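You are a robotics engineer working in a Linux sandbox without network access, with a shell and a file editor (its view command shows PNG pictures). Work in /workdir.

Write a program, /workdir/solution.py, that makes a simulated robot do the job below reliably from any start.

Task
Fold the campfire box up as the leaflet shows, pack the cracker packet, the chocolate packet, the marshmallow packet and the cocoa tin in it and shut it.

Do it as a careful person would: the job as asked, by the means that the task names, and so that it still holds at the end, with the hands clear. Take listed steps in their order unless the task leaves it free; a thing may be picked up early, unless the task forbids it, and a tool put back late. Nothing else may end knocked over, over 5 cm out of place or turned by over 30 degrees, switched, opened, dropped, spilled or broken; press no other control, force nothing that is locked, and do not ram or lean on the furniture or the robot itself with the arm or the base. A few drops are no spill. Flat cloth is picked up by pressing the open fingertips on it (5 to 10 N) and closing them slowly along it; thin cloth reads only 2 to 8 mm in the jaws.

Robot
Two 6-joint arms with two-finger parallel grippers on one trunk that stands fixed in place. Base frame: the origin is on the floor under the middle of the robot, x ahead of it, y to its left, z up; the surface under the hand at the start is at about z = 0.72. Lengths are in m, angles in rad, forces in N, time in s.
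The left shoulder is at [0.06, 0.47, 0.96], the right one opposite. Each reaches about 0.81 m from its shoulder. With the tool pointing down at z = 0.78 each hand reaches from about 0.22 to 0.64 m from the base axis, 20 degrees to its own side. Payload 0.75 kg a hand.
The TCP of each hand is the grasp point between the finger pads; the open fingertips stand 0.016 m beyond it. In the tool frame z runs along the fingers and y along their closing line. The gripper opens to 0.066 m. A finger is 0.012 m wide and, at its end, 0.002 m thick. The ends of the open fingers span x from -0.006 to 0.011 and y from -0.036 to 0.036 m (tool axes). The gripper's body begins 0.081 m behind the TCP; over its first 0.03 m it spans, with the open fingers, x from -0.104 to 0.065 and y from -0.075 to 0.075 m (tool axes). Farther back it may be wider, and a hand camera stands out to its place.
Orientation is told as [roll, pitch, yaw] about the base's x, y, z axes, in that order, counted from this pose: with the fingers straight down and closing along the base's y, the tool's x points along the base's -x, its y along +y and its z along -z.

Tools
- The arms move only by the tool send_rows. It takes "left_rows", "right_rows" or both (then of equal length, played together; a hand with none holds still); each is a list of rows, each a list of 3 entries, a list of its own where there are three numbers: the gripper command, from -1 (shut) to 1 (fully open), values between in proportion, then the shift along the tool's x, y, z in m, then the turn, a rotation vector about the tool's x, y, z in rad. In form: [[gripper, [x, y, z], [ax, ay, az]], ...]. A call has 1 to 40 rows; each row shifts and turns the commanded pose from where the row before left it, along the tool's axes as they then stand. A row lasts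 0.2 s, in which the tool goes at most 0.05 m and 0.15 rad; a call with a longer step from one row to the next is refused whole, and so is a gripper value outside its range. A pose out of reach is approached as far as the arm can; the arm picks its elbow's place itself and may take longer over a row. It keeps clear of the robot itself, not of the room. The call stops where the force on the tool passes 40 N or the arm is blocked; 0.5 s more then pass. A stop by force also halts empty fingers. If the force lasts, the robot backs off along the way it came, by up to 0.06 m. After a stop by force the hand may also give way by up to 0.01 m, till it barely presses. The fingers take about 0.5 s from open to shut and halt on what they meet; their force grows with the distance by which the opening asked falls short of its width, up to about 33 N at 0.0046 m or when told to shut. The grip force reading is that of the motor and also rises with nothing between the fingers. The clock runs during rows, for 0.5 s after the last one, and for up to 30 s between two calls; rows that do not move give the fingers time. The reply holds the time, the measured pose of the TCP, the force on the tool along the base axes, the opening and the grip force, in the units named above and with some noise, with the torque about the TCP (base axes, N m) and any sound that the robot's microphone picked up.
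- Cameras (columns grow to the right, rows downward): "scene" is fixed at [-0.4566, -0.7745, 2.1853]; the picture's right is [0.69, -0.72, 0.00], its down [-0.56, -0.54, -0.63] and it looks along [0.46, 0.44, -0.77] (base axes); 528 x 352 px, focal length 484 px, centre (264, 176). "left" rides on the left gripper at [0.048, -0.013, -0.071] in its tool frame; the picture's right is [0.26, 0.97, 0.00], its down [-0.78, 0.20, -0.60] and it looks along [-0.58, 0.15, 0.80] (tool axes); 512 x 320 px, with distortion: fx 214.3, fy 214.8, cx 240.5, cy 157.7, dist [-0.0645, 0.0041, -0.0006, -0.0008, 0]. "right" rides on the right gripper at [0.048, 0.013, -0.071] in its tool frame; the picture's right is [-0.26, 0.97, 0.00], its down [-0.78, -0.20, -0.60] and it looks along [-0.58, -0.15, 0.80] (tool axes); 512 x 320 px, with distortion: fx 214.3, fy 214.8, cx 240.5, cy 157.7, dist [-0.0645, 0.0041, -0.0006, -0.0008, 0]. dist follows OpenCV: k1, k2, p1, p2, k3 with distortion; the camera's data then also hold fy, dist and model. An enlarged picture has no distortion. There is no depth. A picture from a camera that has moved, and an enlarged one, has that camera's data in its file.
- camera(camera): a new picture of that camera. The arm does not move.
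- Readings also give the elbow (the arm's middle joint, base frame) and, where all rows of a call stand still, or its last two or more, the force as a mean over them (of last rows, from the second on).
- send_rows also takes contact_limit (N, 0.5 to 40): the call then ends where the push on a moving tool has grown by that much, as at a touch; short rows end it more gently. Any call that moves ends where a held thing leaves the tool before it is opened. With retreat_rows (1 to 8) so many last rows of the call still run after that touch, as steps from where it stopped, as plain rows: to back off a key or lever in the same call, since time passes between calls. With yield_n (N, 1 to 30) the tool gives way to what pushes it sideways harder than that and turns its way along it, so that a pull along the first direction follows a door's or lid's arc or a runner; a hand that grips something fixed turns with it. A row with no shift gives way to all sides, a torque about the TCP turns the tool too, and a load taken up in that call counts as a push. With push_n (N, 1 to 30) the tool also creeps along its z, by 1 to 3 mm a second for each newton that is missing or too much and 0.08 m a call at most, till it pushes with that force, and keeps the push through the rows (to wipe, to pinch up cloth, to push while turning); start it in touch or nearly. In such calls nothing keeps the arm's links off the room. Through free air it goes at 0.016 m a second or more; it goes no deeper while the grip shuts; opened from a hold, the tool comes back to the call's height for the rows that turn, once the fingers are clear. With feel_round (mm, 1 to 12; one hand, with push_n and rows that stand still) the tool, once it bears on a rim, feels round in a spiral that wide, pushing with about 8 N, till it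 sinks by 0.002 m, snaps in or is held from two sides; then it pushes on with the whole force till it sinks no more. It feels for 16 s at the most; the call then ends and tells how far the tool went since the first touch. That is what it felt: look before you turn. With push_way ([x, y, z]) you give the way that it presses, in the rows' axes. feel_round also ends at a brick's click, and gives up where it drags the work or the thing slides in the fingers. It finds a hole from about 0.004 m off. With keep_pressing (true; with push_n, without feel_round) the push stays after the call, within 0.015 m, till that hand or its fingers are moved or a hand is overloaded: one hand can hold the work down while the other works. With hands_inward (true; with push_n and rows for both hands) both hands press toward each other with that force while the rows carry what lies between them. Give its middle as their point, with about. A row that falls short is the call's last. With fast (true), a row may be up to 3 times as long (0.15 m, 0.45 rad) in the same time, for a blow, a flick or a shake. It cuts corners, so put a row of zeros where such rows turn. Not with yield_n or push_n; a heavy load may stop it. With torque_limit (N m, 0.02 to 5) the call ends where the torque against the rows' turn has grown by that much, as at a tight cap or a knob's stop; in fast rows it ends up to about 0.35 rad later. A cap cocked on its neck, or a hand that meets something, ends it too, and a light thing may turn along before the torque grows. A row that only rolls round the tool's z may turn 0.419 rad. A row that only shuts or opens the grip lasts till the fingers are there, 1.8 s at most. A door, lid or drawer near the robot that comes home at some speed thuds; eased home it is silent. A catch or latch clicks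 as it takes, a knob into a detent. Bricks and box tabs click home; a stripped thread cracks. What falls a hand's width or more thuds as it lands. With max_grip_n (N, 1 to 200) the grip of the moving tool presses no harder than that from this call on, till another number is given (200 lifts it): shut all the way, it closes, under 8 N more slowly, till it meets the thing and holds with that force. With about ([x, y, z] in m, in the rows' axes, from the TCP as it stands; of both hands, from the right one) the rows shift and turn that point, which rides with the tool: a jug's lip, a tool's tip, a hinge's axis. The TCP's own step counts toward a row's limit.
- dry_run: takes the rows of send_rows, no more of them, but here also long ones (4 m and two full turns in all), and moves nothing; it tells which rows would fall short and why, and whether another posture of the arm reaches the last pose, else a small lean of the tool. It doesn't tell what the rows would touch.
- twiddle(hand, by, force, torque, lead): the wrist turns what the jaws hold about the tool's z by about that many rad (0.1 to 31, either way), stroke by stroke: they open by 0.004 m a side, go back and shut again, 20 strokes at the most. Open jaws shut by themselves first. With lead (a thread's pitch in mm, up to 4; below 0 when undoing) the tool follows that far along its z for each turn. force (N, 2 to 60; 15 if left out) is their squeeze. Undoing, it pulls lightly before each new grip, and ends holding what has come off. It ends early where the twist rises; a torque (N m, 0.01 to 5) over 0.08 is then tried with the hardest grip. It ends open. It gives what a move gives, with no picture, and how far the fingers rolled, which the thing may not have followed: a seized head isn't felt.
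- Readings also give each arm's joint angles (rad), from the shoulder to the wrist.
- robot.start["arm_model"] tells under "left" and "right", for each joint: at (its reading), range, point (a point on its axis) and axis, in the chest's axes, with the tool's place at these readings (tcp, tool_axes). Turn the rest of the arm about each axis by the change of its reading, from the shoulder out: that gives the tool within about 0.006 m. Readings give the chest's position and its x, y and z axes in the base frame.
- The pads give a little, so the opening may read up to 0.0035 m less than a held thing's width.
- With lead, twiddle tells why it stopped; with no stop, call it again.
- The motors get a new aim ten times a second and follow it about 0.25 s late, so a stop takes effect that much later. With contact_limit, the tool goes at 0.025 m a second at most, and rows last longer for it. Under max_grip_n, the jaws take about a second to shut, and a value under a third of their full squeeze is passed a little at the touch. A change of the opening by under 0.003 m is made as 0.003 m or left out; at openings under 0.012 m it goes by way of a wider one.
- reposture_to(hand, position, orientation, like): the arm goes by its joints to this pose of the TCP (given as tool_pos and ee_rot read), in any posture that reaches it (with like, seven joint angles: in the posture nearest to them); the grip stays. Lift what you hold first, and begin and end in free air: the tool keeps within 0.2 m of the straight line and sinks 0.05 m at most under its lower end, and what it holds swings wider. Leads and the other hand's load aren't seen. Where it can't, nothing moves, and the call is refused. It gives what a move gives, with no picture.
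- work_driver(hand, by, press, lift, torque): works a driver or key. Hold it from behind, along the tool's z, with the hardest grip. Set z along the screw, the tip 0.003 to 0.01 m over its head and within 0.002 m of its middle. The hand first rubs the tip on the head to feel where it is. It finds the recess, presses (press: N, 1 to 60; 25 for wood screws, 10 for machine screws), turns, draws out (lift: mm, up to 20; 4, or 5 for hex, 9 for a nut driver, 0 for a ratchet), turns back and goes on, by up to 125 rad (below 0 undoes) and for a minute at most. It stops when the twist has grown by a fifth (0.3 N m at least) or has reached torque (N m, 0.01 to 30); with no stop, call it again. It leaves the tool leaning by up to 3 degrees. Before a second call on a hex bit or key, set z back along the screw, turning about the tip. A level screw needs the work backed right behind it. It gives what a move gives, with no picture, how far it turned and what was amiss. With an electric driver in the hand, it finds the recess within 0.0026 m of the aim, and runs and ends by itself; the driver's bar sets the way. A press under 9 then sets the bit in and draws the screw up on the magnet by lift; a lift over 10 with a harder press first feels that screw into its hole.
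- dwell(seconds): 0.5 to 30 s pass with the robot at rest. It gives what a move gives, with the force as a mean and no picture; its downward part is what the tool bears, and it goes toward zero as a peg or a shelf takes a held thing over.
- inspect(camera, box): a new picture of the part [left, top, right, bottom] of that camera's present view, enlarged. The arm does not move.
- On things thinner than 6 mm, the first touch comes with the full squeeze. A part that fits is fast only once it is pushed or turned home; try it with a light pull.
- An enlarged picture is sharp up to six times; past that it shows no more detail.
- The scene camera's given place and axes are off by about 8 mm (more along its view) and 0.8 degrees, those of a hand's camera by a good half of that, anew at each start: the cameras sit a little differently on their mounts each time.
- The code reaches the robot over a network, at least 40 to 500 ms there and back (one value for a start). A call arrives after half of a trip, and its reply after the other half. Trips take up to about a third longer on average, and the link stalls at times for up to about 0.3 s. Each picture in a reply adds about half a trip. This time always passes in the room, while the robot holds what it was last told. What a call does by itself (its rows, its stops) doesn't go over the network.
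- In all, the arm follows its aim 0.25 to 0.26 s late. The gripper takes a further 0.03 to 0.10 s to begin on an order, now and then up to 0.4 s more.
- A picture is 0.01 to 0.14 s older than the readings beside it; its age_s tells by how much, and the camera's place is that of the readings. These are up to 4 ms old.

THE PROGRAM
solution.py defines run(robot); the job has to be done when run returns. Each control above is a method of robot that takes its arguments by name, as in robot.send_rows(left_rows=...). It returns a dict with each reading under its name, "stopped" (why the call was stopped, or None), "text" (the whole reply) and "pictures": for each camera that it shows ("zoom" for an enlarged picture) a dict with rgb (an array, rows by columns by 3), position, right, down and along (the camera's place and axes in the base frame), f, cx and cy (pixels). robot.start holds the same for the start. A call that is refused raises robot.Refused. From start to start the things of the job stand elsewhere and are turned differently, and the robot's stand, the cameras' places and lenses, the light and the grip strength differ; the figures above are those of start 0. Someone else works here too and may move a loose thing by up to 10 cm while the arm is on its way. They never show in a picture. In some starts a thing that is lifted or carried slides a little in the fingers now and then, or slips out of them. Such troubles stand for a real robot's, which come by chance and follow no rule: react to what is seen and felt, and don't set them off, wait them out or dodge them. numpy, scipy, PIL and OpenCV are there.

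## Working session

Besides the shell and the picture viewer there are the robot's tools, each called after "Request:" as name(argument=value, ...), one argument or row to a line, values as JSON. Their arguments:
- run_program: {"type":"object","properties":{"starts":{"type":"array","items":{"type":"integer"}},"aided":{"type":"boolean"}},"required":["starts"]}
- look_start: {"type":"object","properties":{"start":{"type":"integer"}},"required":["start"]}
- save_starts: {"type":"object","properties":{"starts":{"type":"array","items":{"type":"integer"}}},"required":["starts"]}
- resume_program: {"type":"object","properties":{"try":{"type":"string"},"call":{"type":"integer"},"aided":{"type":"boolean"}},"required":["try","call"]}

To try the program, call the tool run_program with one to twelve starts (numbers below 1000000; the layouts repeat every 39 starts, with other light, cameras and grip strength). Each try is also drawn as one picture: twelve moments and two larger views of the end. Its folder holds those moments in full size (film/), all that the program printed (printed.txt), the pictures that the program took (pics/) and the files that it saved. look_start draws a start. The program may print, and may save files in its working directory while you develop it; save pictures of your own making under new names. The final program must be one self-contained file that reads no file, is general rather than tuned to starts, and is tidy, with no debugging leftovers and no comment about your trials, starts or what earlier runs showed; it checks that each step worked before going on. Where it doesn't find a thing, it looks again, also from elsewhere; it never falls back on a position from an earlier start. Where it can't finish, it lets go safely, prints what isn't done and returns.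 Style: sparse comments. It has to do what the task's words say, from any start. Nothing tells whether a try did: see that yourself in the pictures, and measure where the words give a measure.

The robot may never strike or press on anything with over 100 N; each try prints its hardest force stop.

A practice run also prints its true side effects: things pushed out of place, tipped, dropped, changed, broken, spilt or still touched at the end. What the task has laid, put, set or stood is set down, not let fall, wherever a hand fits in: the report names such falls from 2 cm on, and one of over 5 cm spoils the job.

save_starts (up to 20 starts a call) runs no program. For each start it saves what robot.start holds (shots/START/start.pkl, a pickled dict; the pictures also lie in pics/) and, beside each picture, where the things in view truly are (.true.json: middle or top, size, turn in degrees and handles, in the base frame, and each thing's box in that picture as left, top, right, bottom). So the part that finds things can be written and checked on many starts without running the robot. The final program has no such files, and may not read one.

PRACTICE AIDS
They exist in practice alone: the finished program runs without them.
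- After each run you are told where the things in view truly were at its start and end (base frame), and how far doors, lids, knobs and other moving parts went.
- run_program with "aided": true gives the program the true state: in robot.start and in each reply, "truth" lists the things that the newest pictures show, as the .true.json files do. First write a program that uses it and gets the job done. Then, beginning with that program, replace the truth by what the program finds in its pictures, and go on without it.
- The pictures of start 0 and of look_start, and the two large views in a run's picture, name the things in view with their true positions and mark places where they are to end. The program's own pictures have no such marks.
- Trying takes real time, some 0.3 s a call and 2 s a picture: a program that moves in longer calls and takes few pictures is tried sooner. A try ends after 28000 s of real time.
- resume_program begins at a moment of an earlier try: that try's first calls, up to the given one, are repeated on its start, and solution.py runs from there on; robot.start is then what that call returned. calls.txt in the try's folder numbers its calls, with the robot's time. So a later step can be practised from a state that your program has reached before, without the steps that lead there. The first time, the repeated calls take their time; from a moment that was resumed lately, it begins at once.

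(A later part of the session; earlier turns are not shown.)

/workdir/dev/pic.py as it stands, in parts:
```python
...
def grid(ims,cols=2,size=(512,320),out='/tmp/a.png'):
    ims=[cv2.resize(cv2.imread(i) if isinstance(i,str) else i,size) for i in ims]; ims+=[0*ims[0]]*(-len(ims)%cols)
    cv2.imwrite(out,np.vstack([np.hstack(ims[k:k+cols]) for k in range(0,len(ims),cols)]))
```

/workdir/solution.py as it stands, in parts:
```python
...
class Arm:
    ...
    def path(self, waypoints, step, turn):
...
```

View /tmp/a.png

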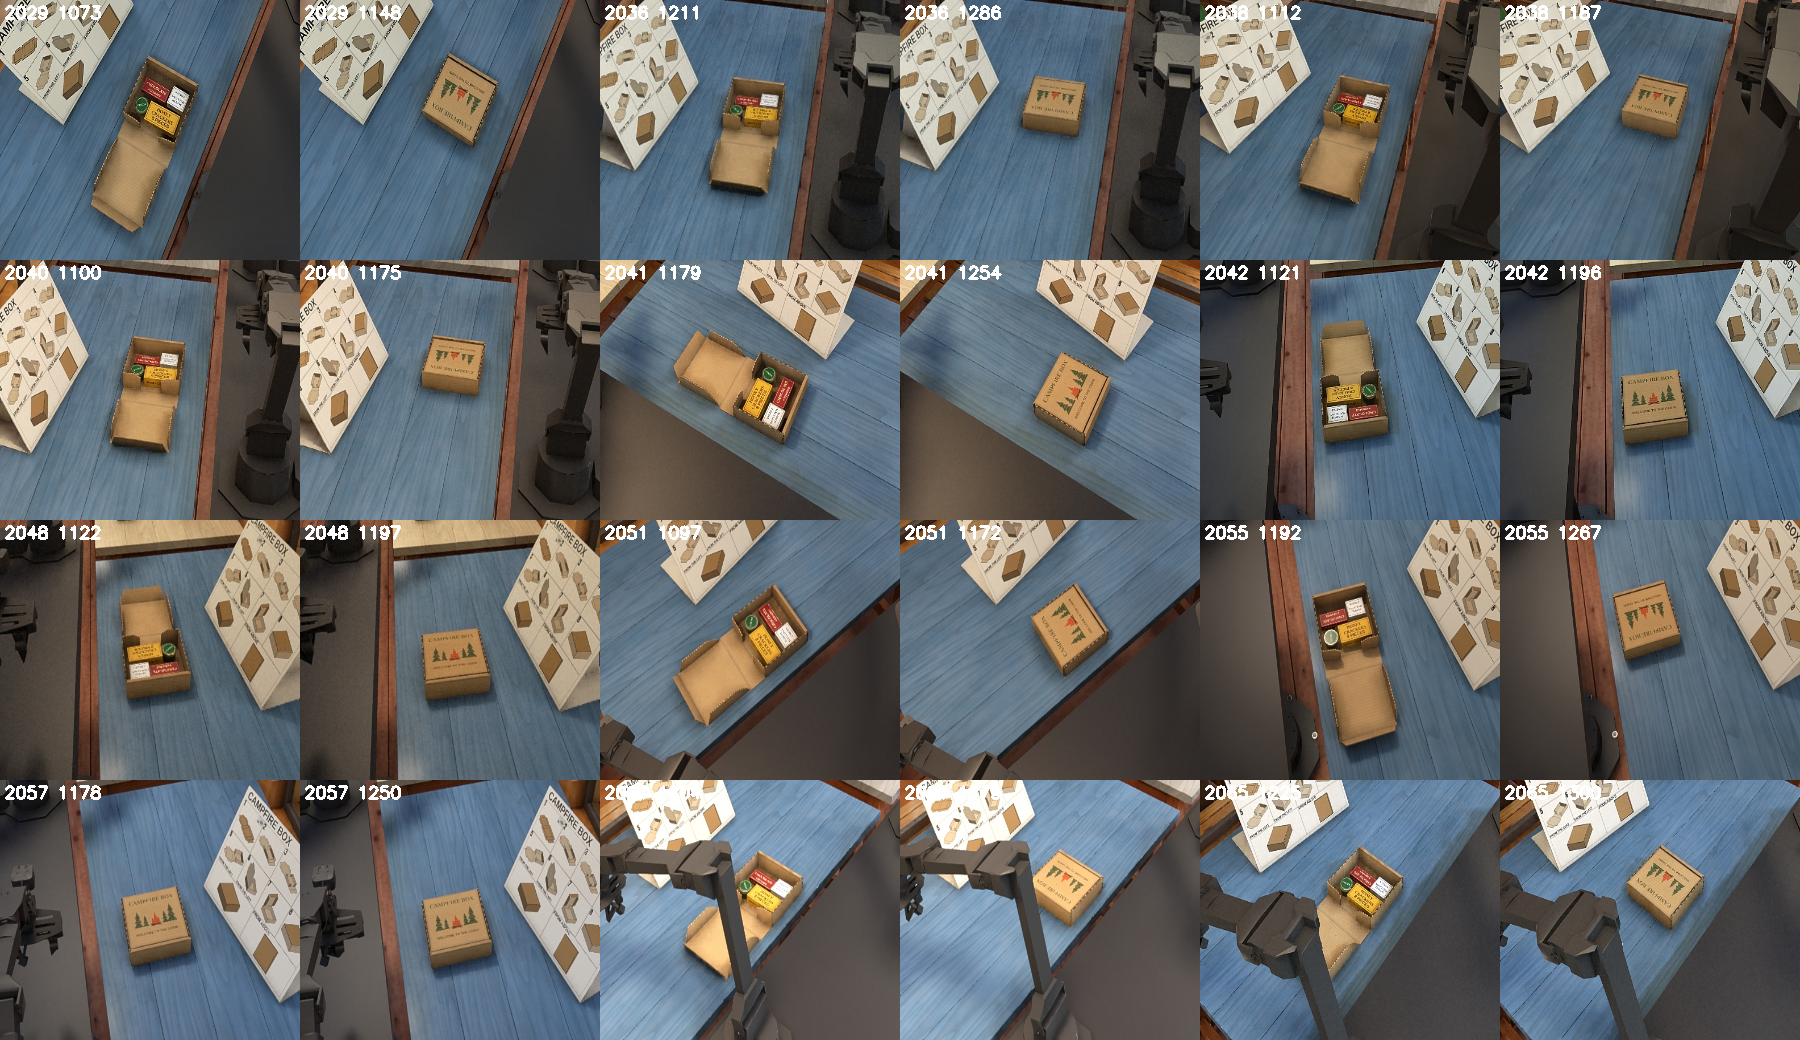

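```bash
cd /workdir; cmp solution.py dev/solution_104.py && echo same; ls runs | grep '^104'; ls runs/104_start2057; ls runs/104_start2057/pics | grep zoom | grep png | tail -12; cat runs/104_start2057/printed.txt; cat dev/pic.py
```

```text
same
104_start2029
104_start2036
104_start2038
104_start2040
104_start2041
104_start2042
104_start2048
104_start2051
104_start2055
104_start2057
104_start2061
104_start2065
calls.txt
film
film.png
pics
printed.txt
solution.py
1094_zoom.png
1098_zoom.png
1173_zoom.png
1177_zoom.png
1178_zoom.png
1250_zoom.png
132_zoom.png
445_zoom.png
615_zoom.png
958_zoom.png
972_zoom.png
989_zoom.png
The box is folded, packed and shut.
import glob,cv2,numpy as np
def pic(run,call):
    cams=[int(l.split()[0]) for l in open(f'/workdir/runs/{run}/calls.txt') if l.split()[-1] in('camera','inspect')]
    fs=sorted((f for f in glob.glob(f'/workdir/runs/{run}/pics/*.png') if not f.split('/')[-1].startswith('000')),key=lambda f:int(f.split('/')[-1].split('_')[0]))
    assert len(fs)==len(cams),(len(fs),len(cams))
    return fs[cams.index(call)]
def grid(ims,cols=2,size=(512,320),out='/tmp/a.png'):
    ims=[cv2.resize(cv2.imread(i) if isinstance(i,str) else i,size) for i in ims]; ims+=[0*ims[0]]*(-len(ims)%cols)
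    cv2.imwrite(out,np.vstack([np.hstack(ims[k:k+cols]) for k in range(0,len(ims),cols)]))
```

```bash
cd /workdir; head -c 1500 runs/104_start2057/calls.txt; echo; for d in runs/104_start*; do echo "== $d $(wc -l < $d/calls.txt)"; grep -iE 'slip|left the|leaves|thud|fell|drop|force' $d/calls.txt | cut -c1-220 | head -12; done
```

```text
1 1.0 s send_rows
2 2.3 s reposture_to
3 7.7 s send_rows
4 8.9 s send_rows
5 10.2 s reposture_to
6 16.7 s send_rows
7 17.2 s inspect
8 19.0 s inspect
9 19.9 s inspect
10 25.8 s send_rows
11 26.3 s camera
12 32.0 s send_rows
13 32.5 s camera
14 41.1 s send_rows
15 41.7 s camera
16 47.0 s send_rows
17 47.5 s camera
18 51.5 s send_rows
19 52.0 s camera
20 56.8 s send_rows
21 57.4 s camera
22 61.6 s send_rows
23 65.7 s send_rows
24 66.2 s camera
25 71.7 s send_rows
26 72.2 s camera
27 81.0 s send_rows
28 81.6 s camera
29 86.9 s send_rows
30 87.4 s camera
31 91.3 s send_rows
32 91.8 s camera
33 97.0 s send_rows
34 97.6 s camera
35 103.0 s send_rows
36 103.6 s inspect
37 104.6 s inspect
38 111.0 s send_rows
39 111.5 s camera
40 113.8 s send_rows
41 114.4 s camera
42 116.0 s send_rows
43 117.3 s send_rows
44 118.5 s send_rows
45 119.9 s send_rows
46 121.4 s send_rows
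47 122.8 s send_rows
48 125.0 s send_rows
49 127.9 s send_rows
50 129.3 s send_rows
51 130.7 s send_rows
52 132.1 s send_rows
53 133.9 s send_rows
54 134.5 s camera
55 136.2 s send_rows
56 137.5 s reposture_to
57 144.0 s send_rows
58 144.5 s camera
59 146.7 s send_rows
60 147.3 s camera
61 148.8 s send_rows
62 150.1 s send_rows
63 151.3 s send_rows
64 152.6 s send_rows
65 154.1 s send_rows
66 155.5 s send_rows
67 158.9 s send_rows
68 160.8 s send_rows
69 163.2 s send_rows
70 165.1 s send_rows
71 166.6 s send_rows
72 168.4 s send_rows
73 169.9 s send_rows
74 171.3 s send_rows
75 173.3 s send_rows
76 173.9 s camera
77 180
== runs/104_start2029 1083
== runs/104_start2036 1217
== runs/104_start2038 1119
== runs/104_start2040 1110
== runs/104_start2041 1188
== runs/104_start2042 1130
== runs/104_start2048 1134
== runs/104_start2051 1108
== runs/104_start2055 1200
== runs/104_start2057 1180
== runs/104_start2061 1209
== runs/104_start2065 1231
```

```bash
cd /workdir; python3 -c "
import sys; sys.path.insert(0,'dev')
from pic import *
p='runs/104_start2057/pics/'
grid([p+n+'_zoom.png' for n in ['989','1094','1098','1173','1177','1178','1250']]+['runs/104_start2057/film/'+sorted(__import__('os').listdir('runs/104_start2057/film'))[-1]],cols=4,size=(440,360))
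"; ls runs/104_start2057/film; grep -n -iE 'stopped|slip|lost' solution.py | head -40
```

```text
00_0s.png
01_57s.png
02_153s.png
03_236s.png
04_376s.png
05_722s.png
06_892s.png
07_1230s.png
08_1513s.png
09_1881s.png
10_2567s.png
11_2780s.png
718:class Stopped(Failed):
722:class Slipped(Stopped):
767:            trouble = self.reply['stopped'] or ('out of reach' in self.reply['text'] and 'out of reach')
775:                raise Stopped(trouble)
778:            raise Slipped(trouble)
795:            with suppress(*[Slipped] * persist):
800:                    raise Stopped('something is in the way')
1033:            except Slipped:
1248:            except Stopped:
1289:            with suppress(Stopped):
1311:        with suppress(Slipped):
1410:            with suppress(Slipped):
1415:                with suppress(Slipped):
1418:                with suppress(Slipped):
1423:                    with suppress(Slipped):
1428:            with suppress(Slipped):
1478:        with suppress(Slipped):
1670:            with suppress(Stopped):
1679:        with suppress(Slipped):
1706:            while not isinstance(trouble, Slipped) and arm.force[2] < 9 and arm.pose(arm.aim)[0][2] > hold[0][2] + 0.002:
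1859:                except Stopped:
1948:            print(f'Stopped: {trouble}. Not done: {", ".join(list(STEPS)[done:])}.')
```

View /tmp/a.png

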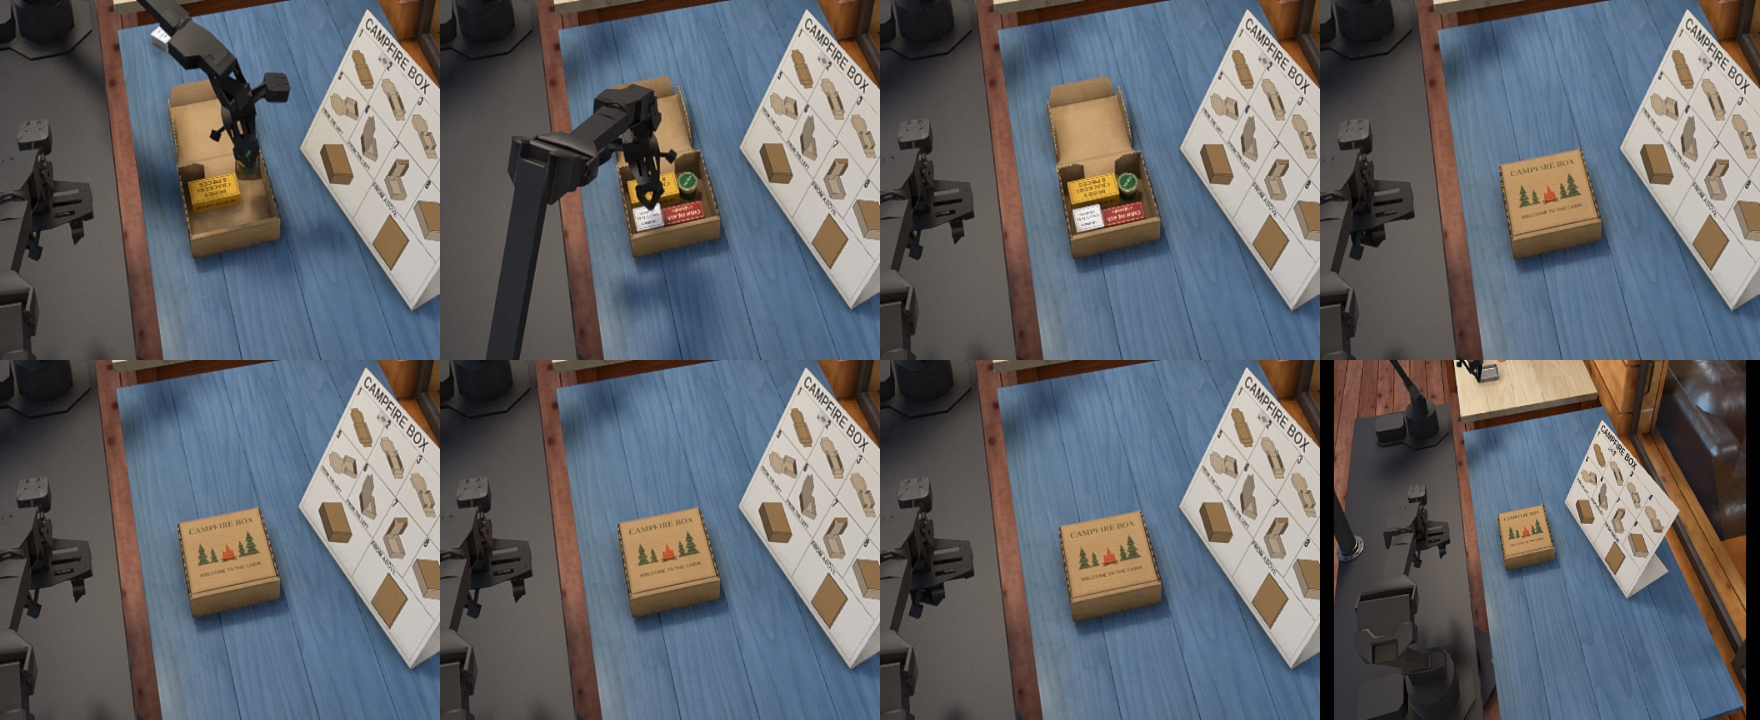

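```bash
cd /workdir; cmp solution.py dev/solution_104.py && cmp solution.py runs/104_start2057/solution.py && echo same; sed -n 1790,1950p solution.py; tail -85 runs/104_start2057/calls.txt | tr '\n' ';'; for d in runs/104_start*; do echo "$d: $(cat $d/printed.txt)"; done
```

```text
same
def carry(hold, start, goal, lift):
    for t, height in ((0, 0), (0, lift), (0.33, lift), (0.67, lift), (1, lift), (1, 0)):
        yield placed(hold, start + t * (goal - start), height)


class Job(Packer):
    lid_moved = False

    def make_room(self):
        world = self.world
        start, sides, middle = world['box'], self.station(-0.115), self.station(-0.01)
        start[2] = sides[2] + wrap(start[2] - sides[2])
        blank = lambda places: cKDTree(np.vstack([edge_points(pose_panels(place, ()))[::3, :2] for place in places]))
        keep_off = [(blank([*np.linspace(start, sides, 12), (DRAG_X, *start[1:])]), 0.02),
                    (blank(np.linspace(sides, middle, 6)), 0.05)]
        for _ in range(3):
            for name in ITEMS:
                self.clear_away(name, keep_off)

    def raise_sides(self):
        sides, station = sorted(SIDES, key=lambda side: self.world.way(side[1], 0)[0]), self.station(-0.115)

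        def awkwardness(side):
            try:
                return abs(self.lever(side).lean) + 10 * sides.index(side)
            except Failed:
                return np.inf

        self.shift(station, 2)
        self.fold(min(sides, key=awkwardness), 50, station)
        for side in sides:
            self.fold(side, 83, station)

    def tuck_ears(self):
        for end, kind in ((-1, 'front ear'), (1, 'back ear')):
            ears = [(kind, -1), (kind, 1)]
            for _ in range(4):
                for ear in ears:
                    if self.world.angle(ear) < 45:
                        self.shift(self.station(-0.01), 2)
                        self.tuck(ear)
                view = self.overlook(end)
                self.world.follow(view, 0.003, least=0.7)
                for ear in ears:
                    if not self.vacant(view, ear, 0.4, **{kind: -4}):
                        self.world.expect(ear, 0, 15)
                if all(self.world.angle(ear) > 45 for ear in ears):
                    break
            else:
                raise Failed(f'a {kind} stands out')

    def front_stands(self):
        world, view = self.world, self.overlook(-1)
        standing, sprung = (90, 82, 98), [(3, 5, 8), (37, 3, 11), (52, 25, 25), (52, 50, 35), (52, 35, 60)]
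        world.choose(self.whole_box(), 'box', [partial(world.suppose, FRONT, state, 7, drift)
                                               for state in (standing, *sprung) for drift in (0.004, 0.02)])
        world.suppose(FRONT, standing, 2)
        if self.vacant(view, 'front', 0.65, front=50):
            return True
        if not world.follow(view, 0.005, FRONT, sprung, 7):
            world.suppose(FRONT, (52, 40, 50), 12)
        return False

    def lock_front(self):
        for _ in range(4):
            if not (self.clicks and self.world.angle('front') > 80):
                self.shift(self.station(-0.01), 2)
                try:
                    self.roll_in()
                except Stopped:
                    self.let_go()
            if self.front_stands():
                self.latch()
                if self.clicks:
                    return self.world.suppose(FRONT, (90, 90, 89), 0)
                self.front_stands()
        raise Failed('the tabs do not click home')

    def crease_lid(self):
        self.fold('flap', 48, self.station(-0.01))
        for side in (-1, 1):
            self.fold(('wing', side), 88, self.station(-0.01))

    def fill(self):
        world, station = self.world, self.station(-0.01)
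        self.shift(station)
        for name in SLOTS:
            self.pack(name, station)
        self.park_all()
        view = self.whole_box()
        if world.follow(view, 0.003):
            self.take_stock(view)
        if not all(self.packed(name, 2) for name in SLOTS):
            raise Failed('the things do not lie clear of the lid')

    def is_shut(self):
        world, flap = self.world, min(self.world.angle('flap'), 60)
        states = [(88, 92, 87), (52, 25, -30), (52, 25, 10), (52, 42, -30), (52, 42, 10)]
        states += [(*state, flap) for state in ((0, 0), (14, 0), (35, 8), (52, 25), (52, 42), (72, 52), (85, 70))]
        self.park_all()
        scene, above = self.whole_box(), self.overlook(-1, 310, 1)
        self.park_all()
        if not (world.follow(scene, 0.004, LID, states[:1], 1.2, 0.94, [above])
                or any(world.follow(view, drift, LID, states, 6, 0.85, more)
                       for view, more in ((scene, [above]), (above, [])) for drift in (0.004, 0.025))):
            raise Failed('cannot make out the lid')
        return world.angle('back') + world.angle('lid') > 174

    def shut(self):
        world = self.world
        if self.lid_moved and self.is_shut():
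            return
        self.shift(self.station(-0.01), 2)
        self.park_all()
        others = [name for name in PANELS if name not in ('lid', 'flap')]
        holder = self.steady(np.vstack([self.obstacles(*others, back=90, lid=angle) for angle in range(30, 66, 5)]))
        self.lid_moved = True
        if world.angle('back') < 8:
            self.raise_lid()
        self.tuck_flap(self.lay_lid(holder))
        if not self.is_shut():
            raise Failed('the lid does not stay shut')

    def let_go(self):
        """Takes both hands off the work."""
        for arm in list(self.out):
            with suppress(Failed):
                self.grip(arm, arm.opening + 10)
            with suppress(Failed):
                self.withdraw(arm)
        for arm in list(self.out) * 2:
            with suppress(Failed):
                if arm in self.out:
                    self.park(arm)

    def attempt(self, step):
        """Tries a step up to four times; gives what went wrong the last time, if anything."""
        for _ in range(4):
            try:
                return step(self)
            except Exception as error:
                trouble = error
            self.let_go()
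            with suppress(Failed):
                self.sighted(None, drift=0.008)
        return trouble


STEPS = {'finding the things': Job.survey, 'making room': Job.make_room, 'raising the sides': Job.raise_sides,
         'turning the ears in': Job.tuck_ears, 'locking the front wall': Job.lock_front,
         'creasing the wings and the flap': Job.crease_lid, 'packing': Job.fill, 'shutting the lid': Job.shut}


def run(robot):
    job = Job(robot)
    for done, step in enumerate(STEPS.values()):
        trouble = job.attempt(step)
        if trouble:
            print(f'Stopped: {trouble}. Not done: {", ".join(list(STEPS)[done:])}.')
            return
    print('The box is folded, packed and shut.')
1096 2577.4 s send_rows;1097 2588.4 s dwell;1098 2590.3 s send_rows;1099 2595.5 s send_rows;1100 2599.9 s send_rows;1101 2600.4 s inspect;1102 2606.2 s send_rows;1103 2606.7 s camera;1104 2612.6 s send_rows;1105 2618.7 s inspect;1106 2619.6 s inspect;1107 2625.2 s send_rows;1108 2625.7 s camera;1109 2631.6 s send_rows;1110 2641.8 s send_rows;1111 2642.4 s camera;1112 2644.0 s send_rows;1113 2645.3 s send_rows;1114 2647.6 s send_rows;1115 2652.5 s send_rows;1116 2655.5 s send_rows;1117 2657.2 s send_rows;1118 2659.3 s send_rows;1119 2661.5 s send_rows;1120 2663.6 s send_rows;1121 2665.9 s send_rows;1122 2668.1 s send_rows;1123 2669.9 s send_rows;1124 2672.2 s send_rows;1125 2674.0 s send_rows;1126 2675.5 s send_rows;1127 2677.6 s send_rows;1128 2679.0 s send_rows;1129 2680.4 s send_rows;1130 2681.8 s send_rows;1131 2683.2 s send_rows;1132 2684.7 s send_rows;1133 2686.1 s send_rows;1134 2688.0 s send_rows;1135 2689.6 s send_rows;1136 2691.1 s send_rows;1137 2692.6 s send_rows;1138 2694.0 s send_rows;1139 2695.9 s send_rows;1140 2697.1 s send_rows;1141 2698.7 s send_rows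;1142 2700.6 s send_rows;1143 2702.2 s send_rows;1144 2703.7 s send_rows;1145 2705.1 s send_rows;1146 2706.3 s send_rows;1147 2707.5 s send_rows;1148 2708.7 s send_rows;1149 2710.1 s send_rows;1150 2711.3 s send_rows;1151 2712.6 s send_rows;1152 2713.1 s camera;1153 2714.8 s send_rows;1154 2716.1 s send_rows;1155 2718.8 s send_rows;1156 2720.6 s send_rows;1157 2722.2 s send_rows;1158 2723.5 s send_rows;1159 2724.8 s send_rows;1160 2726.0 s send_rows;1161 2727.4 s send_rows;1162 2728.6 s send_rows;1163 2730.1 s send_rows;1164 2731.3 s send_rows;1165 2732.5 s send_rows;1166 2733.9 s send_rows;1167 2736.8 s send_rows;1168 2738.7 s send_rows;1169 2740.1 s send_rows;1170 2741.3 s send_rows;1171 2742.5 s send_rows;1172 2744.3 s send_rows;1173 2755.3 s dwell;1174 2757.2 s send_rows;1175 2762.2 s send_rows;1176 2766.7 s send_rows;1177 2767.2 s inspect;1178 2772.8 s send_rows;1179 2773.4 s camera;1180 2779.3 s send_rows;runs/104_start2029: The box is folded, packed and shut.
runs/104_start2036: The box is folded, packed and shut.
runs/104_start2038: The box is folded, packed and shut.
runs/104_start2040: The box is folded, packed and shut.
runs/104_start2041: The box is folded, packed and shut.
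runs/104_start2042: The box is folded, packed and shut.
runs/104_start2048: The box is folded, packed and shut.
runs/104_start2051: The box is folded, packed and shut.
runs/104_start2055: The box is folded, packed and shut.
runs/104_start2057: The box is folded, packed and shut.
runs/104_start2061: The box is folded, packed and shut.
runs/104_start2065: The box is folded, packed and shut.
```

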